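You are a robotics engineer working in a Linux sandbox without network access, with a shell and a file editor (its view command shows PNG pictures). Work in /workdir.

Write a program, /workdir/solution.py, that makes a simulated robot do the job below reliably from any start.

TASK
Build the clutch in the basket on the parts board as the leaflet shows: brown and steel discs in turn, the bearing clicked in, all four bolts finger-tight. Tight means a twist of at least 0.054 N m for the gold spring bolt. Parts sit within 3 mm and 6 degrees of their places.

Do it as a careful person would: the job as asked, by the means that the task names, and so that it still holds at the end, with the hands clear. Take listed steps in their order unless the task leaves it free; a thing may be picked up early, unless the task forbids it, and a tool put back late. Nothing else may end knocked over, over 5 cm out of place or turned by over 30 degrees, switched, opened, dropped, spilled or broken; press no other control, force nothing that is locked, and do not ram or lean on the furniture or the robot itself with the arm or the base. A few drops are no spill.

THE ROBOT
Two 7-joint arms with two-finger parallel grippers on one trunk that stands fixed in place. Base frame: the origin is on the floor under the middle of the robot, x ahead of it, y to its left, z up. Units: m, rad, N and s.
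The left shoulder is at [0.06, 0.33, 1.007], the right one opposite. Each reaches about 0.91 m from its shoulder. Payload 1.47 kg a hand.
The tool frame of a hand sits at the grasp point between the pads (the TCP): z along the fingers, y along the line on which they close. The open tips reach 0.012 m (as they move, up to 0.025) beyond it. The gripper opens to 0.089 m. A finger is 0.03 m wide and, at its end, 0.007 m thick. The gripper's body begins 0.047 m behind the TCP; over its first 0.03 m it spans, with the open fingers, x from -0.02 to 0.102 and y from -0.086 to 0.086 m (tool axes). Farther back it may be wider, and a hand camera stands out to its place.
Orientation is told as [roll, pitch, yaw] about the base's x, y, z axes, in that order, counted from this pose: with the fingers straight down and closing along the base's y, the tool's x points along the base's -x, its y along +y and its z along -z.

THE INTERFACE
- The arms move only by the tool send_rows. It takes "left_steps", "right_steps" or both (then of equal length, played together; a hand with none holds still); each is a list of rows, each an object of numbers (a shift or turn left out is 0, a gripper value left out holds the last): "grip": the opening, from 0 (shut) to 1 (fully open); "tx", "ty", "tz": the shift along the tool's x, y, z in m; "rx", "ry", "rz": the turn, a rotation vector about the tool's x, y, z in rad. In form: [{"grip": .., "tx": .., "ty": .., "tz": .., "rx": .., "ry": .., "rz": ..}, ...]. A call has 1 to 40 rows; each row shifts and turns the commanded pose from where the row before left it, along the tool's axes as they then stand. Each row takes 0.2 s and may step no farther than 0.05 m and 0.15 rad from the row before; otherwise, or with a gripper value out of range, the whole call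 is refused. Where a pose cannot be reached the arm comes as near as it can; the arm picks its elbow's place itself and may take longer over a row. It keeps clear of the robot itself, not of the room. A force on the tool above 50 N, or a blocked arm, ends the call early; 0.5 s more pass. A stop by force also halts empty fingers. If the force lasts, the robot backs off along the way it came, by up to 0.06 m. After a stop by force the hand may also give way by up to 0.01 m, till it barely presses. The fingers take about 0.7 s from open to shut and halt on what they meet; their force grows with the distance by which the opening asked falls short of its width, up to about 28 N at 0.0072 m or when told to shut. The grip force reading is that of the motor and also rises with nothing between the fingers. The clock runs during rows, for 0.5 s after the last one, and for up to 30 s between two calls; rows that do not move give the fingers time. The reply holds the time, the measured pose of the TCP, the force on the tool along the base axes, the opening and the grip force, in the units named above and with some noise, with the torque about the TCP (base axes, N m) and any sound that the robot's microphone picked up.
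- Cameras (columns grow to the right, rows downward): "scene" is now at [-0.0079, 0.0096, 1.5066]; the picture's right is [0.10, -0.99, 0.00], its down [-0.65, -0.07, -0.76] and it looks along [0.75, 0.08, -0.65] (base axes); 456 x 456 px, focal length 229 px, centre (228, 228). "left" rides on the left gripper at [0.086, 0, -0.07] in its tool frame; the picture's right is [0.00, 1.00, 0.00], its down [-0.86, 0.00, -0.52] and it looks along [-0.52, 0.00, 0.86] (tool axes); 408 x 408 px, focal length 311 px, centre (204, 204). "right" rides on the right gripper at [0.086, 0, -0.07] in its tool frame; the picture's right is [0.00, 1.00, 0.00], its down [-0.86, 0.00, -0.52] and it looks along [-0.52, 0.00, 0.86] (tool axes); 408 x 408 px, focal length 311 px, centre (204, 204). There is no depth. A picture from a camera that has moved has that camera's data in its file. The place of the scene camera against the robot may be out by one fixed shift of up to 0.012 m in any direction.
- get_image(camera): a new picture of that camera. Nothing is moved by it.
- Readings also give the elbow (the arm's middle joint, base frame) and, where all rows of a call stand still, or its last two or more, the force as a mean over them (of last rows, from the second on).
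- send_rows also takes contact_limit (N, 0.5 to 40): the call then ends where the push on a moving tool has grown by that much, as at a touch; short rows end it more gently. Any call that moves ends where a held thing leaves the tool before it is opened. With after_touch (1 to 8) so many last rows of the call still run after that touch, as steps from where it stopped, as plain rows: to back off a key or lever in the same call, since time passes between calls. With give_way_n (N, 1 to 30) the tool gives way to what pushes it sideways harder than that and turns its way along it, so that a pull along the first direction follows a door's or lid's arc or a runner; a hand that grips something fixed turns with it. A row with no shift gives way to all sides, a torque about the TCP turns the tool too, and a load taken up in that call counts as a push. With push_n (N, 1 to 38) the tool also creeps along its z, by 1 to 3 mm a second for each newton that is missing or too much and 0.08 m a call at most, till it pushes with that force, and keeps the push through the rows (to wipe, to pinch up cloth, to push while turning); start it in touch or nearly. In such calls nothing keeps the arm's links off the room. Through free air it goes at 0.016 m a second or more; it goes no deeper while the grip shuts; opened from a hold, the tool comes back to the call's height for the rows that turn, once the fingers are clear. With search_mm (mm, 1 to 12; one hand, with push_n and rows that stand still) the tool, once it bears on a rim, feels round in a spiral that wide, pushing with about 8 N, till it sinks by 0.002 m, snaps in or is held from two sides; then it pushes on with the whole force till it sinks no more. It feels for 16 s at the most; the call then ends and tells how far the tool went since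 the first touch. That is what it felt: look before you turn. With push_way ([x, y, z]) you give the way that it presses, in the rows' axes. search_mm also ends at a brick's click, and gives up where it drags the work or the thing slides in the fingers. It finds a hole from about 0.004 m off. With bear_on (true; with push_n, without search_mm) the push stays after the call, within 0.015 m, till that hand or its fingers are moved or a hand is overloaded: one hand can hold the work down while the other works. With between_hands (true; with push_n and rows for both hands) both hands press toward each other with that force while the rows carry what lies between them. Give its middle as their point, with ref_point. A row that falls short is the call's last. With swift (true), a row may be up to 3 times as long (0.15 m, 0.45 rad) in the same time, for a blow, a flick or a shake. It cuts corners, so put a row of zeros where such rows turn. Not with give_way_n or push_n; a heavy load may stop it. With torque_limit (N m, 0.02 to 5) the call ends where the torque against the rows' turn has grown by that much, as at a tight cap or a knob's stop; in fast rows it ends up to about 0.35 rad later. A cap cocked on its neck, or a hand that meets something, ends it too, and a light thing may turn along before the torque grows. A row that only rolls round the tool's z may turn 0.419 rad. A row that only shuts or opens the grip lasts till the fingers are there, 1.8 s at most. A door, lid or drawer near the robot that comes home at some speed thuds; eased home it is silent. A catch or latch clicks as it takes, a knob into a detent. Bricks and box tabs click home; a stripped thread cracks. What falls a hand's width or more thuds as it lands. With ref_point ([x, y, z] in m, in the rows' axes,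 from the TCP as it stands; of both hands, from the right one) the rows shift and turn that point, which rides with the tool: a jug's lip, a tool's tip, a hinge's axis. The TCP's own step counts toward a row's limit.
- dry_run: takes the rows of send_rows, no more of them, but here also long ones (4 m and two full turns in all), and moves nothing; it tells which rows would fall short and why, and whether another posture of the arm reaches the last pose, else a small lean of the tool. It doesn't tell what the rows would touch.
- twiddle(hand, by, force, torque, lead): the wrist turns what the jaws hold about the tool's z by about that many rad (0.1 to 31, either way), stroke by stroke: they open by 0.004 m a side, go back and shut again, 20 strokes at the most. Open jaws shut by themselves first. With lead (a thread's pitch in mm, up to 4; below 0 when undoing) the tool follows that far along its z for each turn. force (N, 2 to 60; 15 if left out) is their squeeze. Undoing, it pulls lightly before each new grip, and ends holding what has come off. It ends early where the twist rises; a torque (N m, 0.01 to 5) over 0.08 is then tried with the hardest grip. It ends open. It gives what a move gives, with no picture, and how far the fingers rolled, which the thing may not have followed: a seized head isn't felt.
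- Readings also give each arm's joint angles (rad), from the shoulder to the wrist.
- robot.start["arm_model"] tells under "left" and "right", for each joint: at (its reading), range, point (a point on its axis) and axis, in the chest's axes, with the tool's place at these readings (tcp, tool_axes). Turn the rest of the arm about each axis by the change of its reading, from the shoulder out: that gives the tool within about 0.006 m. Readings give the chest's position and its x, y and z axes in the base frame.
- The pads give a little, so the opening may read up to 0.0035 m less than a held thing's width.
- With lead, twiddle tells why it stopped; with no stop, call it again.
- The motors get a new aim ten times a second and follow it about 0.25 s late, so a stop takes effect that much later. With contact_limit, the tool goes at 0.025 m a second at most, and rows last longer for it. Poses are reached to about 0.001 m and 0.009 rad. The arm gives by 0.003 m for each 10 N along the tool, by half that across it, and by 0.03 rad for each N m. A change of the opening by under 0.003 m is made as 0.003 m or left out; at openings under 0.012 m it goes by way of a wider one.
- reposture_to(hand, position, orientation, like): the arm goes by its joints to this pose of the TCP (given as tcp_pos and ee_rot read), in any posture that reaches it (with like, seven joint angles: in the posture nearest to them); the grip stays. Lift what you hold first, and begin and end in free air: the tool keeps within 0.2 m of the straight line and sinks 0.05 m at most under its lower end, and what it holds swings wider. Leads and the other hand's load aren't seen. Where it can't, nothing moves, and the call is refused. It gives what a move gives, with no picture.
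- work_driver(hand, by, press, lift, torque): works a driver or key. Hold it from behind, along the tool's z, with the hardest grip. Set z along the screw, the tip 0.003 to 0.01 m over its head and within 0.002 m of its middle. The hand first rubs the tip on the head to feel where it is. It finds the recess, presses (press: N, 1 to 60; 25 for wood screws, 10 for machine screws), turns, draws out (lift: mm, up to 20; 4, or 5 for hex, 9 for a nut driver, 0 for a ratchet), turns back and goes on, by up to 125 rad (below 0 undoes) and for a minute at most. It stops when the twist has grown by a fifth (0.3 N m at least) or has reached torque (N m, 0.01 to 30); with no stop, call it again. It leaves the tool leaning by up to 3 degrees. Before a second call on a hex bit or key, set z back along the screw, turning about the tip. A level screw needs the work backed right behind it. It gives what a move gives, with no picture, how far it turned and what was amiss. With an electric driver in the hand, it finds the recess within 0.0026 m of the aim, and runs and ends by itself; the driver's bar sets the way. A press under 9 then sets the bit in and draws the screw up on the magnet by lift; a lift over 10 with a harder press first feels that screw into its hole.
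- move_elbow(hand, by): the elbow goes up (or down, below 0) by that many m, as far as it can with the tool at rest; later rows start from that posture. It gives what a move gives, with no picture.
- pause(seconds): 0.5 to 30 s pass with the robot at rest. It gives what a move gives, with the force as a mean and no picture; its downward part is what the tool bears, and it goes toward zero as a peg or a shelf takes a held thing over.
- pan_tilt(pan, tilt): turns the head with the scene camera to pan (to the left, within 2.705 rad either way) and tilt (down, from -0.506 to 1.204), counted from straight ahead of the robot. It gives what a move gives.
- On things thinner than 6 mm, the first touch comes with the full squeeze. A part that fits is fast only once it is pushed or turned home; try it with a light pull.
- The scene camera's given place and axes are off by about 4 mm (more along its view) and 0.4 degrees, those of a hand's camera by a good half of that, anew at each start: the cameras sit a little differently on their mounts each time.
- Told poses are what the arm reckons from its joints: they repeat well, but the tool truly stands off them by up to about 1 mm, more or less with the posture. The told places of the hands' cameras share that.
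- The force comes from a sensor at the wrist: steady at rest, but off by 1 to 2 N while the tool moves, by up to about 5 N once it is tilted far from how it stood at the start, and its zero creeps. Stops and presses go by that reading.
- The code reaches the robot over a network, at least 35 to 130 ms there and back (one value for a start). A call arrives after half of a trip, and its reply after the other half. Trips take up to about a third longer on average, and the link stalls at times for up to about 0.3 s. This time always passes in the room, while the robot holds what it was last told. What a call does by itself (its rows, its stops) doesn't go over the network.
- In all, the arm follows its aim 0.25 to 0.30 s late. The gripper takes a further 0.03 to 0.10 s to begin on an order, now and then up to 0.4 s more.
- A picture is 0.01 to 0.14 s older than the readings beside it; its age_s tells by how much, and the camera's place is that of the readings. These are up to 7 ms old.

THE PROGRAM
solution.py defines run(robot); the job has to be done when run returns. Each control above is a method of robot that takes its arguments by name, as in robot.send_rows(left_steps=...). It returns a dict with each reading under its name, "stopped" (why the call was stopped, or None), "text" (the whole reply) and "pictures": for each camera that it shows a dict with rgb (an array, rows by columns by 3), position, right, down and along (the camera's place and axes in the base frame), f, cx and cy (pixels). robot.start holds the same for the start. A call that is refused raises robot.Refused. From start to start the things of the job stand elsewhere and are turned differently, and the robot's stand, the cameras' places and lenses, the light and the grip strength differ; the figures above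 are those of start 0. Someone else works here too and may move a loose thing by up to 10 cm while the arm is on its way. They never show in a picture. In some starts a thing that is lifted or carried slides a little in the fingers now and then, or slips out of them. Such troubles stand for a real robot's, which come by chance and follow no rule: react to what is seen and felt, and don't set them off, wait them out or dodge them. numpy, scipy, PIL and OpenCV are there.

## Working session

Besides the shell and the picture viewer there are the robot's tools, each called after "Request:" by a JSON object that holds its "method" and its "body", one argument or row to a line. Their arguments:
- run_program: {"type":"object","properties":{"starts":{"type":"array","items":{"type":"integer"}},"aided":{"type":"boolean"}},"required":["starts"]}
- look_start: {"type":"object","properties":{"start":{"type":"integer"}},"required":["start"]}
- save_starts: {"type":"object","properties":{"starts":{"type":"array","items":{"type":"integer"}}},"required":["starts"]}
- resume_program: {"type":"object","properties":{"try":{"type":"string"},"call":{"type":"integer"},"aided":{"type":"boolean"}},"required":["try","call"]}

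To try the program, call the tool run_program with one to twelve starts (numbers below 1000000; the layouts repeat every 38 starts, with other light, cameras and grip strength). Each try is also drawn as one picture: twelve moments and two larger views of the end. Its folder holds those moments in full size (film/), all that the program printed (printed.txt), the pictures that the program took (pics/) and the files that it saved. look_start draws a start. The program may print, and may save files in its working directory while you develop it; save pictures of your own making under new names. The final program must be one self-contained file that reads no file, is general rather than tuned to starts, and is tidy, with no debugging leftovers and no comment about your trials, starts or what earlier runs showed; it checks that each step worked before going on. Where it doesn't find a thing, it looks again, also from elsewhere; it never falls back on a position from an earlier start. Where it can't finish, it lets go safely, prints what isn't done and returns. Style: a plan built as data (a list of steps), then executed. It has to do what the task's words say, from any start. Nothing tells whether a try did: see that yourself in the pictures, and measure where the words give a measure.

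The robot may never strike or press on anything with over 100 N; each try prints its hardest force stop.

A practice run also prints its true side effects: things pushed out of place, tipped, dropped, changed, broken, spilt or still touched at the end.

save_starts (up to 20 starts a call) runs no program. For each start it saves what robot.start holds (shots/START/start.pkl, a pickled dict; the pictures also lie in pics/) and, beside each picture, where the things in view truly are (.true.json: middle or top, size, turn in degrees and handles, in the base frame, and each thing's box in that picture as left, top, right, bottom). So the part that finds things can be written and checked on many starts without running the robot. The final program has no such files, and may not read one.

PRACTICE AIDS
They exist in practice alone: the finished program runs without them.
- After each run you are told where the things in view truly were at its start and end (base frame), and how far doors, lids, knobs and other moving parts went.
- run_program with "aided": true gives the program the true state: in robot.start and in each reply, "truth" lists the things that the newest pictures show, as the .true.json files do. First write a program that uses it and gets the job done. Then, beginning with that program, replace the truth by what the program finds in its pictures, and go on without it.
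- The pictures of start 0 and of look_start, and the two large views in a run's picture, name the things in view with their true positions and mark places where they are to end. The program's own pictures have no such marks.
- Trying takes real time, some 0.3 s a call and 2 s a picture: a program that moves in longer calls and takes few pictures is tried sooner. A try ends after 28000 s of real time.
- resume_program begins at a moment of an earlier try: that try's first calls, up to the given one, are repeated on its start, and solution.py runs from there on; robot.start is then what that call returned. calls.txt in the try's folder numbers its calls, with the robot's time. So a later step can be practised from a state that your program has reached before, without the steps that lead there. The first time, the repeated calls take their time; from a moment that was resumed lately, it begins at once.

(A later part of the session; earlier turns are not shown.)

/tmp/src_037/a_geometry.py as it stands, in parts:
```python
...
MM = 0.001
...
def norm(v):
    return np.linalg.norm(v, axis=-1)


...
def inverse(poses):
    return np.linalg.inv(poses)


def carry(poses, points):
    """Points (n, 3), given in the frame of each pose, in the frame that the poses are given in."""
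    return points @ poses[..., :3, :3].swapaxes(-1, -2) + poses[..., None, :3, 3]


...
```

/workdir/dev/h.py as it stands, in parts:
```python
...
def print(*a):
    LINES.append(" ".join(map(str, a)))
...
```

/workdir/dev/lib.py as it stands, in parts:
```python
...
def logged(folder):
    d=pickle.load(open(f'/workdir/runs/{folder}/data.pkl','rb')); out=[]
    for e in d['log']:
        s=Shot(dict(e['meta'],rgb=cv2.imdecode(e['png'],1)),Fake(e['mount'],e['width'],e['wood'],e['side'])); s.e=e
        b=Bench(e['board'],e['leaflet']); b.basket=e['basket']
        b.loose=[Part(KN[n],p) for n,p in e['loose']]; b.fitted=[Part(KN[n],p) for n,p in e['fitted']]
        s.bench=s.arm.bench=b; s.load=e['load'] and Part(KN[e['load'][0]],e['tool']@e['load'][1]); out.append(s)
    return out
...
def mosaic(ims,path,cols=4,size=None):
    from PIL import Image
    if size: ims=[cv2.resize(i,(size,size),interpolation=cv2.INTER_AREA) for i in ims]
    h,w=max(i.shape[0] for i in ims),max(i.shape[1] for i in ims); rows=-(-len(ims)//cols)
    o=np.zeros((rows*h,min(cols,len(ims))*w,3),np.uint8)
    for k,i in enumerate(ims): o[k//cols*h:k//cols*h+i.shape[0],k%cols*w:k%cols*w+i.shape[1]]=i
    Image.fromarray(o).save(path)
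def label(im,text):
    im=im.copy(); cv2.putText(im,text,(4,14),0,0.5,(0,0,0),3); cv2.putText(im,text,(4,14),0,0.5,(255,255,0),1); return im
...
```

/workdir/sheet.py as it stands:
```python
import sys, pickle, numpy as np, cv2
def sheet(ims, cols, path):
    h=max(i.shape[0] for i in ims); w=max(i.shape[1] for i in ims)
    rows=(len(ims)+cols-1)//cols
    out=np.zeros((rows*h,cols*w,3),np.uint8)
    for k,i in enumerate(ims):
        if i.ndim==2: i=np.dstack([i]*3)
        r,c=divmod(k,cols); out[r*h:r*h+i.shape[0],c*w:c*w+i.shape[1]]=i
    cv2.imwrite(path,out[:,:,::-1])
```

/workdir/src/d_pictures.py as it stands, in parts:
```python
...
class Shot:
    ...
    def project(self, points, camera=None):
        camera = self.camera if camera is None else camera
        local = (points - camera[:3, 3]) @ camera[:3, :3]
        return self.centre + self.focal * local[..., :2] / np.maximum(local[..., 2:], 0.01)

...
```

```bash
cd /workdir && cat dev/h.py dev/lib.py; for s in 1903 1909 1914; do echo "=== $s"; grep -n "" runs/039_start$s/log.txt | head -50 | cut -c1-220; done
```

```text
# ---- development harness
import pickle, time, traceback, base64, inspect as _inspect
LOG = []; STATE = dict(step="", calls=0); TRUTH = {}
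np.set_printoptions(precision=2, suppress=True, linewidth=200)
_print = print; LINES = []
def print(*a):
    LINES.append(" ".join(map(str, a)))
def _note(reply):
    tr = reply.get("truth") if hasattr(reply, "get") else None
    if tr is not None:
        TRUTH["now"] = tr["things"] if isinstance(tr, dict) else tr
class Counted:
    def __init__(self, robot): self._r = robot; self.start = robot.start; self.Refused = robot.Refused
    def __getattr__(self, name):
        def f(**kw):
            STATE["calls"] += 1
            r = getattr(self._r, name)(**kw); _note(r)
            if "heard" in r.get("text", "") or (r.get("stopped") and "as much as was asked" not in r["stopped"]):
                t = r["text"]; print("   !", STATE["calls"], name, (r.get("stopped") or "")[:60], t[t.find("heard"):][:50].replace("\n", " ") if "heard" in t else "")
            return r
        return f
_shoot = Arm.shoot
def shoot(self):
    aim = self.aim; s = _shoot(self); lag = (self.tool - aim)[:3, 3]
    if "truth" in self.robot.start or TRUTH: self.call("pause", seconds=0.5)
    meta = dict(position=s.told[:3, 3], along=s.told[:3, 2], down=s.told[:3, 1], f=s.focal, cx=s.centre[0] + 0.5, cy=s.centre[1] + 0.5); pic = dict(rgb=s.rgb)
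    b = self.bench
    LOG.append(dict(tag=_inspect.stack()[1].function + "<" + _inspect.stack()[2].function, step=STATE["step"], side=self.side, meta=meta, call=STATE["calls"],
                    png=cv2.imencode(".png", np.uint8(pic["rgb"]))[1], width=self.width, tool=self.tool, mount=self.mount, wood=self.wood,
                    lag=lag, truth=TRUTH.get("now"), board=b.board, basket=b.basket, leaflet=b.leaflet,
                    loose=[(p.kind.name, p.pose) for p in b.loose], fitted=[(p.kind.name, p.pose) for p in b.fitted],
                    load=self.load and (self.load.kind.name, self.load.pose)))
    return s
Arm.shoot = shoot
_next = Planner.next_move
def next_move(self, goal, slack):
    m = _next(self, goal, slack)
    if not m: return m
    t = lambda w: 180.4 - tilt_of(w @ m.grip.tool) / DEG
    if m.settled is not None or m.end is None or abs(m.grip.lean) > 0.3 or tilt_of(self.part.pose) > 0.1:
        print("   move %s tilt %d: %s lean %d w%d tools %d/%d -> %s" % (self.kind.name, tilt_of(self.part.pose) / DEG + .5, m.arm.side, round(m.grip.lean / DEG), m.grip.width / MM, t(m.start), t(m.start if m.end is None else m.end),
          "ROUGH" if m.end is None else "seat" if m.settled is None else round(tilt_of(m.end) / DEG)))
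    return m
Planner.next_move = next_move
_feel = Arm.feel
def feel(self, goal, force=3.0):
    r = _feel(self, goal, force)
    lvl = lambda w: (w[2, 3] - self.bench.basket[2, 3]) / MM
    STATE["feel"] = STATE.get("feel", "") + (" %s%.1f" % ("T" if r else "-", lvl(self.tool @ self.load.pose) if self.load else lvl(self.tool) - tip_reach(self.width) / MM))
    return r
Arm.feel = feel
_grip = Arm.grip
def grip(self, width):
    r = _grip(self, width)
    if width == 0 or 0.08 < width < 0.081: STATE["feel"] = STATE.get("feel", "") + " g%.1f" % (r / MM)
    return r
Arm.grip = grip
def _where(b, w):
    c = inverse(b.board) @ w; t = tilt_of(c) / DEG
    return "%s t%d" % (np.round(c[:3, 3] / MM).astype(int).tolist(), min(t, 180 - t) + 0.5)
def _true(b, kind, w):
    T = [(norm(np.array(t["centre"]) - w[:3, 3]), t) for t in TRUTH.get("now") or [] if kind.name.split()[0] in t["name"] and "disc" in t["name"]]
    if not T: return ""
    d, t = min(T, key=lambda x: x[0]); return "err %.1f true t%d" % (d / MM, min(t["tilt"], 180 - t["tilt"]))
_search = Worker.search_disc
def search_disc(self, disc):
    n = len(LOG); w = _search(self, disc)
    print("   found %s %s after %d shots (from #%d)" % (disc.kind.name, _where(self.bench, w), len(LOG) - n, n), _true(self.bench, disc.kind, w @ shift(z=disc.kind.length / 2)))
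    return w
Worker.search_disc = search_disc
_disc_move = Planner.disc_move
def disc_move(self):
    m = _disc_move(self)
    if not m or _inspect.stack()[1].function == 'disc_slide': return m
    tool = m.start @ m.grip.tool; c = inverse(self.bench.board) @ m.start
    if not (abs(c[1, 3] - RACK_Y) < 1e-4 or (abs(c[2, 3] - WALL_TOP) < 0.002 and norm(c[:2, 3]) < 0.009)):
        print("   take %s: %s %s tool t%d cost %.1f z%.1f" % (_where(self.bench, m.start), m.arm.side, "HOLD" if m.grip.width > 0.05 else "EDGE" if m.grip.width > 0.006 else "pinch", 180.5 - tilt_of(tool) / DEG, m.grip.cost, m.grip.tool[2, 3] / MM))
    return m
Planner.disc_move = disc_move
_slide = Planner.disc_slide
def disc_slide(self):
    v = _slide(self); print('   slide', None if v is None else np.round(self.bench.board[:3, :3].T @ v / MM)); return v
Planner.disc_slide = disc_slide
def summary(f, step):
    out = []
    for t in TRUTH.get("now") or []:
        c = carry(inverse(f.bench.basket), np.array([t["centre"]]))[0]
        if step.kind and step.kind.name.split()[0][:5] in t["name"] and norm(c[:2] - step.seat[:2]) < 0.015:
            out.append((c[2], "%s t%d y%d" % (np.round((c - step.seat) / MM - step.kind.length / 2 / MM * Z, 1), t["tilt"], t["yaw"])))
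    return max(out)[1] if out else ""
def snapshot(f):
    b = f.bench
    return pickle.dumps(dict(calls=STATE["calls"], board=b.board, basket=b.basket, leaflet=b.leaflet, loose=[(p.kind.name, p.pose, p.known) for p in b.loose], fitted=[(p.kind.name, p.pose) for p in b.fitted],
        arms=[(a.mount, a.wood, a.heard, a in f.arms, a is f.active) for a in f.both], readings={k: f.readings[k] for k in ("arm_model", "chest position", "chest axes")}))
def restore(robot, blob):
    s = pickle.loads(base64.b64decode(blob)); K = {k.name: k for k in (BROWN, STEEL, PLATE, BEARING, SPRING, BOLT, PIN)}
    robot.start = {**s["readings"], **robot.start}; STATE["calls"] = s["calls"]
    f = Fitter(robot); b = f.bench
    b.board, b.basket, b.leaflet = s["board"], s["basket"], s["leaflet"]
    b.loose = [Part(K[n], p, [], *k) for n, p, *k in s["loose"]]; b.fitted = [Part(K[n], p) for n, p in s["fitted"]]
    for a, (a.mount, a.wood, a.heard, ok, act) in zip(f.both, s["arms"]):
        if ok: f.arms.append(a)
        if act: f.active = a
    return f
RESUME = None; FIRST = 0; LAST = 99; SKIP = ()
def run(robot):
    robot = Counted(robot); states = {}
    f = restore(robot, RESUME) if RESUME else Fitter(robot)
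    try:
        for n, step in list(enumerate(PLAN))[FIRST:LAST + 1]:
            if any(s in step.name for s in SKIP): continue
            STATE["step"] = step.name; STATE["feel"] = ""; states[n] = snapshot(f)
            ok = attempt(f, step)
            print(n, step.name, "" if ok else "FAILED", "c%d t%d" % (STATE["calls"], f.readings["clock"]), STATE["feel"][:130], "|", summary(f, step))
            if not ok: break
        else:
            states[n + 1] = snapshot(f)
            f.stand_clear()
    except Exception:
        print(traceback.format_exc()[-900:])
    finally:
        pickle.dump(dict(log=LOG, states=states), open("data.pkl", "wb"))
        open("log.txt", "w").write("\n".join(LINES) + "\n"); _print(LINES[-1][-150:])
import glob, pickle, json, time, sys, os
sys.path.insert(0,'/workdir')
for _f in sorted(glob.glob('/workdir/src/[a-z]_*.py')):
    exec(compile(open(_f).read(), _f, 'exec'))
np.set_printoptions(precision=4, suppress=True, linewidth=200)
from sheet import sheet
Bs=pickle.load(open('/workdir/dev/Bs.pkl','rb'))
def load_start(n): return pickle.load(open(f'/workdir/shots/{n}/start.pkl','rb'))
def datasets(pat='runs/02[234]_start*/data.pkl'):
    for f in sorted(glob.glob('/workdir/'+pat)):
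        n=int(f.split('start')[1].split('/')[0]); d=pickle.load(open(f,'rb')); B=Bs[n%38]
        d['true']=level(B[0],B[1],MAT_HEIGHT,B[2]); d['n']=n
        if d['log']: yield d
def draw(shot,pts_list,sc=3,crop=None):
    im=cv2.resize(np.uint8(shot.rgb),None,fx=sc,fy=sc,interpolation=cv2.INTER_CUBIC)
    for pts,col in pts_list:
        for u,v in (shot.project(pts)+0.5)*sc-0.5:
            cv2.circle(im,(int(u*16),int(v*16)),12,col,-1,cv2.LINE_AA,4)
    return im

KINDS={'red clutch spring':SPRING,'gold spring bolt':BOLT,'black lifter pin':PIN,'blue release bearing':BEARING,'four-cup pressure plate':PLATE}
class Fake:
    def __init__(s,mount,width,wood=WOOD,side='left'): s.mount,s.width,s.wood,s.side=mount,width,wood,side
def cal_shots(d,tags):
    cal=pickle.load(open('/workdir/dev/cal.pkl','rb'))
    for e in d['log']:
        if e['tag'] in tags and (d['n'],e['side']) in cal:
            b,m=cal[d['n'],e['side']]; s=Shot(e['pic'],Fake(m,e['width'])); s.e=e; s.board=level(*b[:3,3],yaw_of(d['true'])); s.off=b[:3,3]-d['true'][:3,3]
            yield s
def wood_of(shots):
    ring=circle(0.115,-0.002,100); ring=ring[ring[:,1]<0.1]
    w=[]
    for s in shots:
        px=s.project(carry(s.board,ring)); w.append(s.sample(cv2.GaussianBlur(s.rgb,None,0.7),px)[s.shows(px)])
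    w=np.vstack(w)+4
    return np.median(np.log(w[:,::2]/w[:,1:2]),0)
def all_shots(d,tags):
    woods={side:wood_of([s for s in cal_shots(d,('calib',)) if s.e['side']==side]) for side in ('left','right')}
    out=list(cal_shots(d,tags))
    for s in out: s.arm.wood=woods[s.e['side']]
    return out

KN={k.name:k for k in (BROWN,STEEL,PLATE,BEARING,SPRING,BOLT,PIN)}
def logged(folder):
    d=pickle.load(open(f'/workdir/runs/{folder}/data.pkl','rb')); out=[]
    for e in d['log']:
        s=Shot(dict(e['meta'],rgb=cv2.imdecode(e['png'],1)),Fake(e['mount'],e['width'],e['wood'],e['side'])); s.e=e
        b=Bench(e['board'],e['leaflet']); b.basket=e['basket']
        b.loose=[Part(KN[n],p) for n,p in e['loose']]; b.fitted=[Part(KN[n],p) for n,p in e['fitted']]
        s.bench=s.arm.bench=b; s.load=e['load'] and Part(KN[e['load'][0]],e['tool']@e['load'][1]); out.append(s)
    return out
def near_truth(s,word,frame=None,r=0.03):
    frame=s.bench.basket if frame is None else frame
    out=[]
    for t in s.e['truth'] or []:
        c=carry(inverse(frame),np.array([t['centre']]))[0]
        if word in t['name'] and norm(c[:2])<r: out.append((t['name'].split()[0],np.round(c/MM,1).tolist(),t['tilt'],round(t['yaw']-yaw_of(frame)/DEG,1)))
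    return out
def mosaic(ims,path,cols=4,size=None):
    from PIL import Image
    if size: ims=[cv2.resize(i,(size,size),interpolation=cv2.INTER_AREA) for i in ims]
    h,w=max(i.shape[0] for i in ims),max(i.shape[1] for i in ims); rows=-(-len(ims)//cols)
    o=np.zeros((rows*h,min(cols,len(ims))*w,3),np.uint8)
    for k,i in enumerate(ims): o[k//cols*h:k//cols*h+i.shape[0],k%cols*w:k%cols*w+i.shape[1]]=i
    Image.fromarray(o).save(path)
def label(im,text):
    im=im.copy(); cv2.putText(im,text,(4,14),0,0.5,(0,0,0),3); cv2.putText(im,text,(4,14),0,0.5,(255,255,0),1); return im
def offline(folder,shot):
    d=pickle.load(open(f'/workdir/runs/{folder}/data.pkl','rb')); r=pickle.loads(list(d['states'].values())[-1])['readings']
    w=Fitter.__new__(Fitter); w.bench=shot.bench; w.arms=[]
    for side in 'left','right':
        a=Arm.__new__(Arm); a.side=side; a.aim=shot.e['tool']; a.bench=w.bench; a.chain=Chain(r['arm_model'][side],pose(r['chest position'],np.array(r['chest axes']).T)); w.arms.append(a)
    return w
=== 1903
1:0 finding the parts  c80 t115  | 
2:   found pressure plate [101, -171, -2] t0 after 2 #16 err 0.6 tilt 0/0
3:pressure plate: forced drop at [24, -35, 132] t2
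4:pressure plate: no pressure plate is to be seen
5:pressure plate: no pressure plate is to be seen
6:pressure plate: no pressure plate is to be seen
7:8 pressure plate FAILED c392 t556  -16.8 g32.6 | 
=== 1909
1:0 finding the parts  c74 t115  | 
2:   found pressure plate [61, -180, -2] t0 after 2 #16 err 1.3 tilt 0/0
3:pressure plate: forced drop at [12, -25, 141] t1
4:pressure plate: no pressure plate is to be seen
5:pressure plate: no pressure plate is to be seen
6:pressure plate: no pressure plate is to be seen
7:8 pressure plate FAILED c430 t697  -17.7 g32.4 | 
=== 1914
1:0 finding the parts  c69 t106  | 
2:pressure plate: no pressure plate is to be seen
3:pressure plate: no pressure plate is to be seen
4:pressure plate: no pressure plate is to be seen
5:8 pressure plate FAILED c372 t563  | 
```

```bash
cd /workdir && cat src/d_pictures.py src/e_edges.py
```

```text
# --------------------------------------------------------------------------- pictures

class Shot:
    """A picture with the pose of its camera, which rides on an arm or on the head."""

    def __init__(self, picture, arm=None):
        self.rgb, self.arm = np.asarray(picture["rgb"], np.float32), arm
        soft = np.log(cv2.GaussianBlur(self.rgb, None, 0.7) + 40)
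        self.layers = soft @ np.float32([[1 / 3, 1.2, 0], [1 / 3, -1.2, -1.2], [1 / 3, 0, 1.2]])  # light, warm, cool
        self.told = aligned(picture["position"], picture["along"], picture["down"])
        self.focal, self.centre = picture["f"], np.array([picture["cx"], picture["cy"]]) - 0.5
        self.free = np.pad(np.ones(np.array(self.rgb.shape[:2]) - 4, np.uint8), 2)  # 0 where the view is hidden
        for box in finger_boxes(arm.width) if arm else ():
            self.hide(carry(self.camera @ inverse(CAMERA_ON_TOOL), np.array(list(itertools.product(*box)))), 7)

    @property
    def camera(self):
        return self.told @ self.arm.mount if self.arm else self.told

    @property
    def eye(self):
        return self.camera[:3, 3]

    def facing(self, where):
        """How squarely the z axis of a pose points at the camera, from -1 to 1."""
        return (unit(self.eye - where[..., :3, 3]) * where[..., :3, 2]).sum(-1)

    def hues(self):
        """How much redder and how much bluer than the board each pixel is, and how bright."""
        red, green, blue = np.moveaxis(cv2.GaussianBlur(self.rgb, None, 0.6) + 4, -1, 0)
        return np.log(red / green) - self.arm.wood[0], np.log(blue / green) - self.arm.wood[1], green

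    def project(self, points, camera=None):
        camera = self.camera if camera is None else camera
        local = (points - camera[:3, 3]) @ camera[:3, :3]
        return self.centre + self.focal * local[..., :2] / np.maximum(local[..., 2:], 0.01)

    def ray(self, pixels):
        flat = (np.asarray(pixels, float) - self.centre) / self.focal
        return unit(flat @ self.camera[:3, :2].T + self.camera[:3, 2])

    def on_level(self, pixels, height):
        rays = self.ray(pixels)
        return self.eye + rays * ((height - self.eye[2]) / rays[..., 2])[..., None]

    def sample(self, image, pixels):
        """The image's values at the given pixels."""
        if not pixels.size:
            return np.zeros(pixels.shape[:-1] + image.shape[2:])
        count = pixels.size // 2
        rows = np.resize(np.float32(pixels), (count // 1024 + 1, 1024, 2))
        values = cv2.remap(np.float32(image), rows, None, cv2.INTER_LINEAR, borderMode=cv2.BORDER_REPLICATE)
        return values.reshape(-1, *image.shape[2:])[:count].reshape(pixels.shape[:-1] + image.shape[2:])

    def shows(self, pixels):
        return self.sample(self.free, pixels) > 0.99

    def hide(self, corners, margin=2):
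        hull = cv2.convexHull(np.int32(np.clip(self.project(corners), -3000, 3000)))
        cv2.fillConvexPoly(self.free, hull, 0)
        cv2.polylines(self.free, [hull], True, 0, 2 * margin)

    def without(self, *parts):
        """The same picture with some parts blanked out."""
        other = copy.copy(self)
        other.free = self.free.copy()
        for part in parts:
            for rims in carry(part.pose, part.kind.rims()):
                other.hide(rims, 3)
        return other

    def without_fitted(self, kind):
        return self.without(*[part for part in self.arm.bench.assembly() if part.kind is kind])


def rectangle_mask(points, xs, ys, grow=0.0):
    return ((points[..., 0] > xs[0] - grow) & (points[..., 0] < xs[1] + grow)
            & (points[..., 1] > ys[0] - grow) & (points[..., 1] < ys[1] + grow))


def match_pattern(shots, feature, pattern, around, span, yaws, cell):
    """The level pose, within span of a point, at which a pattern best matches the pictures.

    feature(shot, pixels) rates pixels; pattern(points) tells where the rating should be high, and
    how much each point counts. Returns the pose and how well it matches (0 to 1).
    """
    def grid(half):
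        return grid_points(ticks(half, cell), ticks(half, cell))

    def total(image, weights):
        return cv2.matchTemplate(image, np.float32(weights), cv2.TM_CCORR)

    reach = round(norm(grid(0.5)[pattern(grid(0.5))[1] > 0]).max() / cell) * cell
    points = grid(span + reach) + around
    rating, seen = np.zeros((2,) + points.shape[:2], np.float32)
    for shot in shots:
        pixels = shot.project(points)
        shown = shot.shows(pixels)
        if shown.any():
            rating[shown] += feature(shot, pixels[shown])
        seen += shown
    rating, seen = rating / np.maximum(seen, 1), np.minimum(seen, 1)
    best = pose(around), 0.0
    for yaw in yaws:
        high, weight = pattern(grid(reach) @ spin(Z, yaw)[:3, :3])
        count = np.maximum(total(seen, weight), 1)
        share, mean = np.clip(total(seen, weight * high) / count, 0, 1), total(rating, weight) / count
        spread = np.maximum(total(rating ** 2, weight) / count - mean ** 2, 0.01)
        score = (total(rating, weight * high) / count - share * mean) / np.sqrt(spread * (share - share ** 2 + 0.01))
        score *= np.minimum(1, count / (0.4 * weight.sum()))
        spot = np.unravel_index(score.argmax(), score.shape)
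        if score[spot] > best[1]:
            best = level(*(grid(span)[spot] + around), yaw), score[spot]
    return best


def woodiness(shot, pixels):
    red, green, _ = np.moveaxis(shot.sample(shot.rgb, pixels), -1, 0)
    warmth = (red - green) / (red + green + 20)
    return 5 * np.clip(warmth - np.median(warmth), -0.11, 0.08)


def board_pattern(points):
    mat = rectangle_mask(points, (-MAT_HALF, MAT_HALF), (-MAT_HALF, MAT_HALF))
    wood = rectangle_mask(points, BOARD_X, BOARD_Y) & ~mat
    return wood, rectangle_mask(points, BOARD_X, BOARD_Y, 0.035) * (norm(points) > 0.06) * np.where(wood, 1, 2.0)


def mat_pattern(points):
    off_edge = np.abs(points).max(-1) - MAT_HALF
    return off_edge > 0, (np.abs(off_edge) < 0.012) * 1.0


def paper_map(shot):
    warm, cool, _ = shot.hues()
    return np.float32(ramp(warm, -0.33, -0.22) * ramp(cool, 0.06, 0.15))


def paleness(shot, pixels):
    return shot.sample(paper_map(shot), pixels)


def leaflet_pattern(points):
    front = (0, 0.07), (-LEAFLET_HALF, LEAFLET_HALF)
    return rectangle_mask(points, *front), rectangle_mask(points, *front, 0.045) * (points[..., 0] < 0.07) * 1.0


# --------------------------------------------------------------------------- fitting edges
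# An outline is an array of short strokes: a point, the direction of the edge through it, and
# whether the left side, seen from above, is the brighter (1), the darker (-1) or either (0).

def arc(radius, z, polarity, centre=(0, 0, 0), start=0.0, sweep=2 * np.pi, spacing=2.5 * MM):
    count = max(int(radius * sweep / spacing), 12 if sweep > 6 else 2)
    angles = start + sweep * (np.arange(count) + 0.5) / count
    return np.column_stack([heading(angles) * radius + centre + z * Z, heading(angles + np.pi / 2), [polarity] * count])


def polygon(corners, polarity, spacing=5 * MM):
    sides = np.roll(corners, -1, 0) - corners
    ends = np.cumsum(norm(sides))
    runs = np.arange(spacing / 2, ends[-1], spacing)
    side = np.searchsorted(ends, runs)
    ways = unit(sides[side])
    return np.column_stack([np.array(corners)[side] + sides[side] - ways * (ends[side] - runs)[:, None], ways, [polarity] * len(runs)])


def rectangle(xs, ys, z, polarity, spacing=5 * MM):
    return polygon([(xs[i], ys[j], z) for i, j in ((0, 0), (1, 0), (1, 1), (0, 1))], polarity, spacing)


def placed(outline, where):
    return np.column_stack([carry(where, outline[:, :3]), outline[:, 3:6] @ where[:3, :3].T, outline[:, 6]])


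def wall_top(angle):
    """The top face of the piece of the basket's wall that follows the slot at this angle."""
    edge = np.arcsin(SLOT_HALF / WALL_INSIDE) + DEG
    sides = [arc(radius, WALL_TOP, polarity, start=angle + edge, sweep=45 * DEG - 2 * edge)
             for radius, polarity in ((WALL_OUTSIDE, 1), (WALL_INSIDE, -1))]
    ends = [[*(radius * heading(slot) + side * SLOT_HALF * heading(slot + np.pi / 2) + WALL_TOP * Z), *heading(slot), side]
            for slot, side in ((angle, 1), (angle + 45 * DEG, -1)) for radius in (56.7 * MM, 58.3 * MM)]
    return np.vstack(sides + ends)


MAT_OUTLINE = rectangle((-MAT_HALF, MAT_HALF), (-MAT_HALF, MAT_HALF), 0, -1)
LEAFLET_OUTLINE = polygon([(share * LEAFLET_DEPTH / 2, side * LEAFLET_HALF, share * LEAFLET_HEIGHT)
                           for side, share in ((1, 0), (-1, 0), (-1, 1), (1, 1))], 1, 3 * MM)
LEAFLET_OUTLINE = LEAFLET_OUTLINE[LEAFLET_OUTLINE[:, 2] < 0.12]
BASKET_OUTLINE = np.vstack([wall_top(angle) for angle in np.arange(8) * 45 * DEG]
                           + [arc(radius, POST_TOP, polarity, post) for post in POSTS
                              for radius, polarity in ((POST_HOLE, -1), (POST_RADIUS, 1))])
BASKET_RIM = np.vstack([arc(WALL_OUTSIDE, WALL_TOP, 1, spacing=4 * MM), arc(WALL_INSIDE, WALL_TOP, -1, spacing=4 * MM)])
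PLATE_OUTLINE = np.vstack([arc(PLATE.radius, PLATE_FACE + MM, 0, spacing=4 * MM), arc(BOSS_RADIUS, PLATE.length, 1, spacing=1.5 * MM),
                           arc(BEARING.radius, PLATE.length, -1, spacing=1.5 * MM)]
                          + [arc(CUP_RADIUS, PLATE_FACE, -1, post, spacing=1.5 * MM) for post in POSTS])
BEARING_RINGS = np.vstack([arc(radius * MM, 0, 0, spacing=1.5 * MM) for radius in (5, 7.2, 11)])


def disc_outline(kind, face):
    """The edges of a disc's face at this height; a brown disc's tabs lie along and across its axes."""
    rings = [arc(DISC_OUTSIDE, face, 0), arc(DISC_INSIDE, face, 0)]
    tab = rectangle((DISC_OUTSIDE + MM, kind.radius), (-TAB_HALF, TAB_HALF), face, 0, 1.5 * MM)
    tab = tab[tab[:, 0] > DISC_OUTSIDE + 1.5 * MM]
    return np.vstack(rings + [placed(tab, spin(Z, angle)) for angle in np.arange(8) * 45 * DEG if kind is BROWN])


class Sighting:
    """The strokes of an outline that one picture can show.

    Edges are sought in the picture's brightness, or in the given layers: the first of these has
    to step as the strokes' polarity says, the others may step either way.
    """

    def __init__(self, shot, outline, where, room, layers=None):
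        points = carry(where, outline[:, :3])
        sight = points[:, None] + unit(shot.eye - points)[:, None] * np.arange(2, 90, 2)[:, None] * MM
        clear = room.gap(sight).min(1) > -0.7 * MM if room else True
        self.shot, self.outline = shot, outline[shot.shows(shot.project(points)) & clear]
        self.layers = shot.layers[..., :1] if layers is None else layers

    def strokes(self, where, camera=None):
        """The strokes' pixels, and the normals that point to their left sides."""
        points = carry(where, self.outline[:, :3])
        pixels = self.shot.project(points, camera)
        ahead = self.shot.project(points + MM * self.outline[:, 3:6] @ where[..., :3, :3].swapaxes(-1, -2), camera)
        return pixels, unit(ahead - pixels + 1e-9)[..., ::-1] * (1, -1)

    def steps(self, pixels, normals):
        """How strong an edge of the right sort lies at each of these pixels."""
        step = self.shot.sample(self.layers, pixels + 0.8 * normals) - self.shot.sample(self.layers, pixels - 0.8 * normals)
        first = np.where(self.outline[:, 6], step[..., 0] * self.outline[:, 6], np.abs(step[..., 0]))
        return np.maximum(0, first + norm(step[..., 1:]))

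    def merit(self, pixels, normals):
        return np.sqrt(np.minimum(self.steps(pixels, normals), 0.6)).sum(-1)

    def match(self, where, camera, reach):
        """For each stroke the nearby edge: its pixel, its normal and a weight."""
        pixels, normals = self.strokes(where, camera)
        offsets = np.arange(-reach - 0.5, reach + 0.6, 0.5)[:, None]
        steps = self.steps(pixels + offsets[..., None] * normals, normals)
        peaks = (steps[1:-1] >= steps[:-2]) & (steps[1:-1] > steps[2:])
        best = (peaks * np.sqrt(steps[1:-1]) * np.exp(-0.7 * (offsets[1:-1] / reach) ** 2)).argmax(0)
        before, peak, after = np.take_along_axis(steps, best + np.arange(3)[:, None], 0)
        offset = offsets[1 + best, 0] + 0.25 * (before - after) / np.minimum(before + after - 2 * peak, -1e-6)
        weight = peaks.any(0) * np.clip(peak / 0.1 - 0.2, 0, 1)
        return pixels + np.clip(offset, -reach, reach)[:, None] * normals, normals, weight


def sightings_of(shots, outline, where, room):
    return [Sighting(shot, outline, where, room) for shot in shots]


def nudge(change):
    """A small change of pose: shifts in mm, then turns in degrees."""
    return pose(change[:3] * MM) @ spin(change[3:] * DEG)


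def scan(sightings, where, span, swing=0.0, cell=1.0 * MM, lever=50 * MM):
    """The pose, within a shift of span and a turn of swing, whose outline lies on the most edges."""
    shifts = np.array([shift(x, y) for x in ticks(span, cell) for y in ticks(span, cell)])
    best = 0.0, where
    for angle in ticks(swing, cell / lever):
        poses = where @ shifts @ spin(Z, angle)
        score = sum((sighting.merit(*sighting.strokes(poses)) for sighting in sightings), np.zeros(1))
        if score.max() > best[0]:
            best = score.max(), poses[score.argmax()]
    return best[1]


def fit_edges(sightings, where, play, reaches=(3, 2, 1.5), mount_play=(0,) * 6):
    """Moves a thing till its outline lies on the pictures' edges.

    play tells how far each of the pose's six freedoms may be off (mm and degrees); mount_play
    tells the same of the camera on its mount. Returns the pose, the share of the strokes that
    lie on an edge, and the change of the mount.
    """
    plays = np.array([*play, *mount_play], float)
    freedoms = np.eye(12)[plays > 0]
    stiffness = 4 / plays[plays > 0] ** 2

    def unpack(values):
        return where @ nudge((values @ freedoms)[:6]), nudge((values @ freedoms)[6:])

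    def misses(values):
        thing, mount = unpack(values)
        return np.concatenate([((s.shot.project(carry(thing, s.outline[:, :3]), s.shot.camera @ mount) - pixels) * normals).sum(1)
                               for s, (pixels, normals, _) in zip(sightings, matches)])

    values = np.zeros(len(freedoms))
    if sum(len(sighting.outline) for sighting in sightings) < 10:
        return where, 0.0, np.eye(4)
    for reach in reaches:
        thing, mount = unpack(values)
        matches = [sighting.match(thing, sighting.shot.camera @ mount, reach) for sighting in sightings]
        weights, miss = np.concatenate([weight for _, _, weight in matches]), misses(values)
        slopes = np.array([(misses(values + step) - miss) / 0.01 for step in 0.01 * np.eye(len(values))]).T
        change = np.zeros(len(values))
        for tolerance in np.geomspace(0.9, 0.35, 5) * reach:
            weighted = slopes.T * weights / (1 + ((miss + slopes @ change) / tolerance) ** 2) ** 2
            change = -np.linalg.solve(weighted @ slopes + np.diag(stiffness), weighted @ miss + stiffness * values)
        values = values + change
    thing, mount = unpack(values)
    return thing, float(np.mean((np.abs(misses(values)) < 0.8) & (weights > 0.2))), mount


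def basket_near(shot, where, room):
    """The basket's pose, if a picture shows it near the given one; else None."""
    for span in 0, 12 * MM:
        sightings = sightings_of([shot], BASKET_OUTLINE, where, room)
        found, share, _ = fit_edges(sightings, scan(sightings, where, span, span / 0.08), (3, 3, 1.5, 0, 0, 2), (5, 3, 2, 1.5))
        if share > (0.45 if room else 0.35):
            return found
    return None
```

```bash
cd /workdir && cat src/f_parts.py; for s in 1901 1904 1905 1908 1915 1918 1919 1920 1921; do echo "=== $s"; cat runs/039_start$s/log.txt | cut -c1-130 | grep -v "^   !" | uniq -c | head -70 | sed 's/^ *1 //' > /tmp/l_$s.txt; wc -l /tmp/l_$s.txt; done; cat /tmp/l_1904.txt /tmp/l_1908.txt /tmp/l_1918.txt
```

```text
# --------------------------------------------------------------------------- finding parts by colour and shape

def colour_map(shot, kind):
    """How much each pixel has the colour of this kind of part, from 0 to 1."""
    warm, cool, green = shot.hues()
    if kind is SPRING:
        return ramp(warm, 0.15, 0.5) * ramp(cool, -0.2, -0.1)
    if kind is SEAL:
        return ramp(cool, 0.38, 0.62) * ramp(warm, -0.15, -0.25)
    if kind is BEARING:
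        return np.maximum(ramp(cool, 0.28, 0.4) * ramp(warm, 0.1, 0.0), colour_map(shot, PLATE))
    if kind is BROWN:
        return ramp(warm, 0.03, 0.13) * ramp(cool, 0.02, -0.08)
    around = np.float32(cv2.medianBlur(np.uint8(np.minimum(green, 255)), 71))
    if kind is BOLT:
        yellow = ramp(cool + 1.2 * np.clip(warm, -0.12, 0.15), -0.08, -0.24) * ramp(warm, -0.24, -0.18)
        glare = ramp(green / around, 1.25, 1.5) * ramp(green, 170, 210) * ramp(cool, 0.17, 0.08)
        return np.maximum(yellow, glare) * ramp(green, 18, 30)
    if kind is PIN:
        dark = ramp(green / around, 0.8, 0.3)
        neutral = ramp(warm, -0.27, -0.18) * ramp(warm, 0.3, 0.15) * ramp(cool + 0.13 * dark, 0.08, 0.19)
        return neutral * ramp(green / around, 1.7, 1.4)
    return ramp(np.hypot(warm + 0.13, cool - 0.23), 0.17, 0.09) * ramp(green, 45, 65)


def solid_map(shot, kind):
    """The colour map with its specks taken out and its gaps and holes filled."""
    colour = colour_map(shot, kind) * shot.free
    brush = cv2.getStructuringElement(cv2.MORPH_ELLIPSE, (5, 5))
    if kind in (SPRING, SEAL):
        colour = cv2.morphologyEx(colour, cv2.MORPH_CLOSE, brush, iterations=2)
    filled = np.zeros(colour.shape, np.uint8)
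    for outline in cv2.findContours(np.uint8(colour > 0.5), cv2.RETR_EXTERNAL, cv2.CHAIN_APPROX_NONE)[0]:
        if len(outline) < 330 or kind is PLATE:
            cv2.drawContours(filled, [outline], 0, 1, -1)
    return cv2.morphologyEx(np.maximum(colour, cv2.erode(filled, brush[1:4, 1:4])), cv2.MORPH_OPEN, brush)


def silhouette(shot, shape, where):
    """Strokes, in the part's frame, round the outline that a shape shows in a picture."""
    pixels = shot.project(carry(where, shape.reshape(-1, 3))).reshape(len(shape), -1, 2)
    hulls = [cv2.convexHull(np.float32(rims), clockwise=True, returnPoints=False)[:, 0] for rims in pixels]
    strokes = np.vstack([polygon(rims[hull], 1, 0.8 * MM) for rims, hull in zip(shape, hulls)])
    spots, bare = shot.project(carry(where, strokes[:, :3])), True
    for rims, hull in zip(pixels, hulls):
        normals = unit(np.roll(rims[hull], -1, 0) - rims[hull] + 1e-12)[:, ::-1] * (-1, 1)
        bare = bare & ((spots @ normals.T - (rims[hull] * normals).sum(1)).max(1) > -0.1)
    return strokes[bare]


def meeting_point(shots, pixels, near):
    """The point nearest to the rays through these pixels, drawn a little toward a guess."""
    across = [np.eye(3) - np.outer(ray, ray) for ray in (shot.ray(pixel) for shot, pixel in zip(shots, pixels))]
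    pull = np.diag([0, 0, 0.01])
    return np.linalg.solve(sum(across) + pull, sum(a @ shot.eye for a, shot in zip(across, shots)) + pull @ near)


def along_axis(middle, axis, kind):
    """The pose, with a level y axis, of a part with this middle and axis."""
    return aligned(middle - unit(axis) * kind.length / 2, axis, np.cross(Z - 1e-6 * X, axis))


class Patch:
    """The colour of one kind of part in one picture."""

    def __init__(self, shot, kind):
        self.shot, self.kind, self.shape, self.solid = shot, kind, kind.rims(32), solid_map(shot, kind)
        trust = {BOLT: 0.4, PIN: 0.25, BEARING: 0.4}.get(kind, 1.0)  # in the colour, as against plain edges
        self.layers = np.dstack([trust * 0.6 * cv2.GaussianBlur(self.solid, None, 1.0), (1 - trust) * shot.layers])

    def in_view(self, where):
        return self.kind is not SEAL or self.shot.facing(where) > 0.3

    def sighting(self, where, room):
        strokes, facing = silhouette(self.shot, self.shape, where), self.shot.facing(where)
        if self.kind is BEARING and abs(facing) > 0.3:
            strokes = np.vstack([strokes, placed(BEARING_RINGS, shift(z=BEARING.length * (facing > 0)))])
        return Sighting(self.shot, strokes, where, room, self.layers)

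    def overlap(self, where):
        """The share that the part's silhouette and its colour have in common."""
        drawn = np.zeros(self.solid.shape, np.uint8)
        for rims in self.shot.project(carry(where, self.shape)):
            cv2.fillConvexPoly(drawn, cv2.convexHull(np.int32(np.round(rims.clip(-999, 999)))), 1)
        near = cv2.dilate(drawn, np.ones((11, 11))) * self.shot.free
        return (self.solid * drawn * near).sum() / ((np.maximum(self.solid, drawn) * near).sum() + 1)


class Study:
    """Close pictures of one small part, for working out how it lies."""

    def __init__(self, kind, shots, room):
        self.kind, self.shots, self.room = kind, shots, room
        self.patches = [Patch(shot, kind) for shot in shots] + [Patch(shot, SEAL) for shot in shots if kind is BEARING]

    def sightings(self, where):
        return [patch.sighting(where, self.room) for patch in self.patches if patch.in_view(where)]

    def overlap(self, where):
        return np.array([patch.overlap(where) for patch in self.patches if patch.in_view(where)])

    def settle(self, where, reach, step=1):
        """Shifts a pose so that its silhouette fits best in each picture; also gives a score."""
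        offsets = np.array(list(itertools.product(range(-reach, reach + 1, step), repeat=2)))[:, None]
        middle, score, spots = Part(self.kind, where).middle, 0.0, []
        for shot in self.shots:
            sightings = [patch.sighting(where, None) for patch in self.patches if patch.shot is shot and patch.in_view(where)]
            merits = np.mean([sighting.merit(pixels + offsets, normals) / max(len(pixels), 20)
                              for sighting in sightings for pixels, normals in [sighting.strokes(where)]], 0)
            spots.append(shot.project(middle) + offsets[merits.argmax(), 0])
            score += merits.max()
        return score, moved(where, meeting_point(self.shots, spots, middle) - middle)

    def refine(self, where, play):
        for reaches in (3, 2), (2, 1.5):
            where = fit_edges(self.sightings(where), where, play, reaches)[0]
        return where

    def score(self, where):
        """How well a pose agrees with the edges, the colour and with resting on something."""
        edges = np.mean([s.merit(*s.strokes(where)) / max(len(s.outline), 20) for s in self.sightings(where)])
        rims = carry(where, self.kind.rims().reshape(-1, 3))
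        sunk, afloat = -self.room.gap(rims, -3).min(), self.room.gap(rims, 3).min()
        return edges + 0.15 * self.overlap(where).mean() - 0.02 * np.clip(max(sunk, afloat) / MM - 1, 0, 4)

    def centred(self, middle):
        """The middle of the patch of colour that is nearest to a point."""
        spots = []
        for shot in self.shots:
            solid = sum(patch.solid for patch in self.patches if patch.shot is shot)
            pixels, spot = np.argwhere(solid > 0.5)[:, ::-1], shot.project(middle)
            for spread in np.array([12, 12, 10, 8, 8]) * MM * shot.focal / norm(middle - shot.eye):
                weights = np.exp(-0.5 * (norm(pixels - spot) / spread) ** 2)
                spot = (weights @ pixels + spot) / (weights.sum() + 1)
            spots.append(spot)
        return meeting_point(self.shots, spots, middle)

    def any_pose(self, near):
        """The pose of the part, however it lies; the pictures have to be from different sides."""
        middles = [near, self.centred(near)]
        if self.kind is BEARING:
            middles.append(Part(BEARING, self.settle(along_axis(near, -Z, BEARING), 70, 2)[1]).middle)
        fits = [fit for k, middle in enumerate(middles) if all(norm(middle - other) > 4 * MM for other in middles[:k])
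                for fit in self.fits_at(middle)]
        return self.at_rest(max(fits, key=lambda fit: fit[0])[1])

    def fits_at(self, middle):
        """Poses of all tilts near a point, each with its score."""
        fits = []
        for tilt in np.arange(0, 91 if self.kind is SPRING else 181, 30) * DEG:
            azimuths = np.linspace(0, 2 * np.pi, round(1 + 14 * np.sin(tilt)), endpoint=False)
            guesses = [self.settle(along_axis(middle, Z * np.cos(tilt) + heading(azimuth) * np.sin(tilt), self.kind), 8)
                       for azimuth in azimuths]
            for _, where in sorted(guesses, key=lambda guess: -guess[0])[:2]:
                where = self.refine(where, (4, 4, 4, 20, 20, 0))
                fits.append((self.score(where), where))
            if len(azimuths) == 1:
                where = self.refine(guesses[0][1], (4, 4, 4, 0, 0, 0))
                fits.append((self.score(where) + 0.015, where))
        return fits

    def at_rest(self, where):
        """A pose set straight, where it nearly stands or lies and there is nothing to lean on."""
        tilt, middle = tilt_of(where), Part(self.kind, where).middle
        straight = np.round(tilt / (90 * DEG)) * 90 * DEG
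        lying = 0 < straight < np.pi
        if abs(tilt - straight) > (13 if lying else 16) * DEG or (lying and self.kind in (BOLT, BEARING)):
            return where
        axis = Z * np.cos(straight) + unit(where[:3, 2] * (1, 1, 0) + 1e-9 * X) * np.sin(straight)
        rested = self.room.resting(self.kind, along_axis(middle, axis, self.kind))
        rims = carry(rested, self.kind.rims().reshape(-1, 3))
        upper = rims[rims[:, 2] > rims[:, 2].min() + 5 * MM]
        if abs(Part(self.kind, rested).middle - middle)[2] > 5 * MM or (self.kind is BOLT and self.room.gap(upper, 2).min() < 3.5 * MM):
            return where
        return self.refine(rested, (0.8, 3, 3, 5, 0, 0) if lying else (3, 3, 0.8, 0, 0, 0))

    def agrees(self, where):
        return self.overlap(where).min() > 0.4 and self.score(where) > 0.3


def patches_of(shot, kind, room):
    """Where a picture shows a patch of this kind's colour and size: points and their likelihoods."""
    solid = solid_map(shot, kind)
    _, labels, stats, centres = cv2.connectedComponentsWithStats(np.uint8(solid > 0.5))
    blue = colour_map(shot, SEAL)
    foreign = 1.0 - shot.free + (kind is PIN) * (blue + colour_map(shot, SPRING))
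    for label in np.flatnonzero(stats[1:, 4] > 15) + 1:
        sight = shot.eye + shot.ray(centres[label]) * np.arange(0.05, 0.6, 0.002)[:, None]
        point = sight[np.argmax(room.gap(sight) < 0.5 * kind.length)]
        excess = np.log(stats[label, 4] * (norm(point - shot.eye) / shot.focal / MM) ** 2 / kind.patch)
        patch = np.uint8(labels == label)
        _, sides, _ = cv2.minAreaRect(cv2.findNonZero(patch))
        near, around = (cv2.dilate(patch, np.ones((size, size))) > 0 for size in (7, 17))
        fit = np.exp(-2 * excess ** 2) * solid[patch > 0].mean() * ramp(foreign[near].mean(), 0.07, 0.02)
        fit *= ramp(stats[label, 4] / np.prod(np.add(sides, 1)), 0.3, 0.65) * ramp(min(sides) / max(sides), 0.15, 0.45)
        if kind is BEARING:
            fit *= ramp(blue[patch > 0].mean(), -0.05, 0.1)
        if kind is PIN:
            fit *= ramp(shot.layers[around & ~near, 0].mean() - shot.layers[patch > 0, 0].mean(), -0.1, 0.25)
        yield point, fit


def spot_parts(shots, kind, bench):
    """The places, likeliest first, at which the pictures agree on a part of this kind."""
    room, shots = bench.with_only().heights(), [shot.without_fitted(kind) for shot in shots]
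    patches = [(point, fit) for shot in shots for point, fit in patches_of(shot, kind, room)
               if fit > 0.1 and bench.is_open(point, kind)]
    spots = []
    while patches:
        lead = max(patches, key=lambda patch: patch[1])[0]
        points, fits = zip(*[patch for patch in patches if norm(patch[0] - lead) < kind.radius + 8 * MM])
        patches = [patch for patch in patches if norm(patch[0] - lead) >= kind.radius + 8 * MM]
        middle = np.average(points, 0, fits)
        witnesses = sum(shot.shows(shot.project(middle + circle(kind.radius + 3 * MM))).all() for shot in shots)
        spots.append((sum(fits) / (max(witnesses, len(fits)) + 0.3), middle))
    return sorted(spots, key=lambda spot: -spot[0])
=== 1901
44 /tmp/l_1901.txt
=== 1904
5 /tmp/l_1904.txt
=== 1905
70 /tmp/l_1905.txt
=== 1908
5 /tmp/l_1908.txt
=== 1915
70 /tmp/l_1915.txt
=== 1918
5 /tmp/l_1918.txt
=== 1919
70 /tmp/l_1919.txt
=== 1920
70 /tmp/l_1920.txt
=== 1921
70 /tmp/l_1921.txt
0 finding the parts  c70 t105  | 
   found pressure plate [93, -155, -2] t0 after 2 #16 err 0.3 tilt 0/0
pressure plate: forced drop at [23, -37, 146] t2
      3 pressure plate: no pressure plate is to be seen
8 pressure plate FAILED c396 t634  -17.7 g33.1 | 
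0 finding the parts  c71 t102  | 
   found pressure plate [-28, -196, -1] t0 after 25 #16 err 1.0 tilt 0/0
pressure plate: forced drop at [1, -72, 129] t1
      3 pressure plate: no pressure plate is to be seen
8 pressure plate FAILED c464 t713  -17.6 g33.3 | 
0 finding the parts  c77 t127  | 
   found pressure plate [61, -180, -2] t0 after 2 #16 err 1.1 tilt 0/0
pressure plate: forced drop at [40, -62, 117] t7
      3 pressure plate: no pressure plate is to be seen
8 pressure plate FAILED c451 t770  -20.4 g33.1 | 
```

```bash
cd /workdir && cat > dev/q1.py <<'E'
exec(open('/workdir/dev/lib.py').read())
ims=[]
for n in 1903,1904,1908,1909,1914,1918:
    L=logged(f'039_start{n}')
    last=None
    for i,s in enumerate(L):
        for t in s.e['truth'] or []:
            if 'plate' in t['name']:
                c=carry(inverse(s.bench.board),np.array([t['centre']]))[0]; key=(np.round(c/MM).tolist(),t['tilt'])
                if last is None or norm(np.array(key[0])-last[0])>3: print(n,i,key); last=key
            if 'basket' in t['name'] and i==len(L)-1: print('   basket',np.round(carry(inverse(s.bench.board),np.array([t['centre']]))[0]/MM),t['tilt'])
    c=carry(L[-1].bench.board,np.array([last[0]])*MM)[0]
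    cand=[(i,s) for i,s in enumerate(L) if i>18 and norm(s.project(c)-204)<110]
    print([ (i,s.e['tag']) for i,s in cand][:12])
    for i,s in [cand[0],cand[len(cand)//3]]: ims.append(label(np.uint8(s.rgb),f'{n} #{i} {s.e["tag"]}'))
mosaic(ims,'/workdir/v/q1.png',4)
E
python3 dev/q1.py
```

```text
1903 0 ([116.0, -169.0, 11.0], 0)
1903 5 ([101.0, -172.0, 11.0], 0)
1903 19 ([49.0, -91.0, 24.0], 28)
   basket [ 1. -0. 28.] 0
[(19, 'look<inspect'), (20, 'look<inspect'), (24, 'look<tour'), (31, 'look<inspect'), (32, 'look<inspect'), (33, 'look<inspect'), (44, 'look<inspect'), (45, 'look<inspect'), (46, 'look<inspect'), (49, 'look<tour'), (63, 'look<inspect'), (64, 'look<inspect')]
1904 0 ([99.0, -165.0, 11.0], 0)
1904 5 ([91.0, -155.0, 11.0], 0)
1904 19 ([46.0, -88.0, 25.0], 29)
   basket [ 0.  0. 28.] 0
[(19, 'look<inspect'), (20, 'look<inspect'), (24, 'look<tour'), (38, 'look<inspect'), (39, 'look<inspect'), (40, 'look<inspect'), (43, 'look<tour'), (47, 'look<inspect'), (48, 'look<inspect'), (49, 'look<inspect'), (60, 'look<inspect'), (61, 'look<inspect')]
1908 0 ([-4.0, -198.0, 11.0], 0)
1908 5 ([-26.0, -196.0, 11.0], 0)
1908 42 ([7.0, -104.0, 26.0], 25)
   basket [-0. -1. 28.] 0
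[(22, 'look<tour'), (42, 'look<inspect'), (43, 'look<inspect'), (44, 'look<inspect'), (48, 'look<tour'), (64, 'look<tour'), (80, 'look<tour'), (93, 'look<inspect'), (94, 'look<inspect'), (95, 'look<inspect')]
1909 0 ([75.0, -184.0, 11.0], 0)
1909 5 ([62.0, -180.0, 11.0], 0)
1909 19 ([36.0, -64.0, 47.0], 61)
1909 38 ([125.0, -116.0, 10.0], 180)
   basket [ 1. -0. 27.] 0
[(24, 'look<tour'), (30, 'look<tour'), (43, 'look<tour'), (47, 'look<inspect'), (48, 'look<inspect'), (49, 'look<inspect'), (52, 'look<tour'), (65, 'look<tour'), (69, 'look<inspect'), (70, 'look<inspect'), (71, 'look<inspect'), (74, 'look<tour')]
1914 0 ([77.0, -170.0, 11.0], 0)
1914 5 ([60.0, -181.0, 11.0], 0)
1914 16 ([40.0, -239.0, 11.0], 0)
   basket [ 0. -1. 28.] 0
[(25, 'look<inspect'), (26, 'look<inspect'), (27, 'look<inspect'), (33, 'look<tour'), (38, 'look<inspect'), (39, 'look<inspect'), (40, 'look<inspect'), (47, 'look<inspect'), (48, 'look<inspect'), (49, 'look<inspect'), (55, 'look<tour'), (60, 'look<inspect')]
1918 0 ([69.0, -180.0, 11.0], 0)
1918 5 ([60.0, -180.0, 11.0], 0)
1918 19 ([37.0, -109.0, 11.0], 2)
   basket [ 0.  0. 27.] 0
[(19, 'look<inspect'), (20, 'look<inspect'), (21, 'look<inspect'), (24, 'look<tour'), (28, 'look<inspect'), (29, 'look<inspect'), (30, 'look<inspect'), (41, 'look<inspect'), (42, 'look<inspect'), (43, 'look<inspect'), (46, 'look<tour'), (50, 'look<inspect')]
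```

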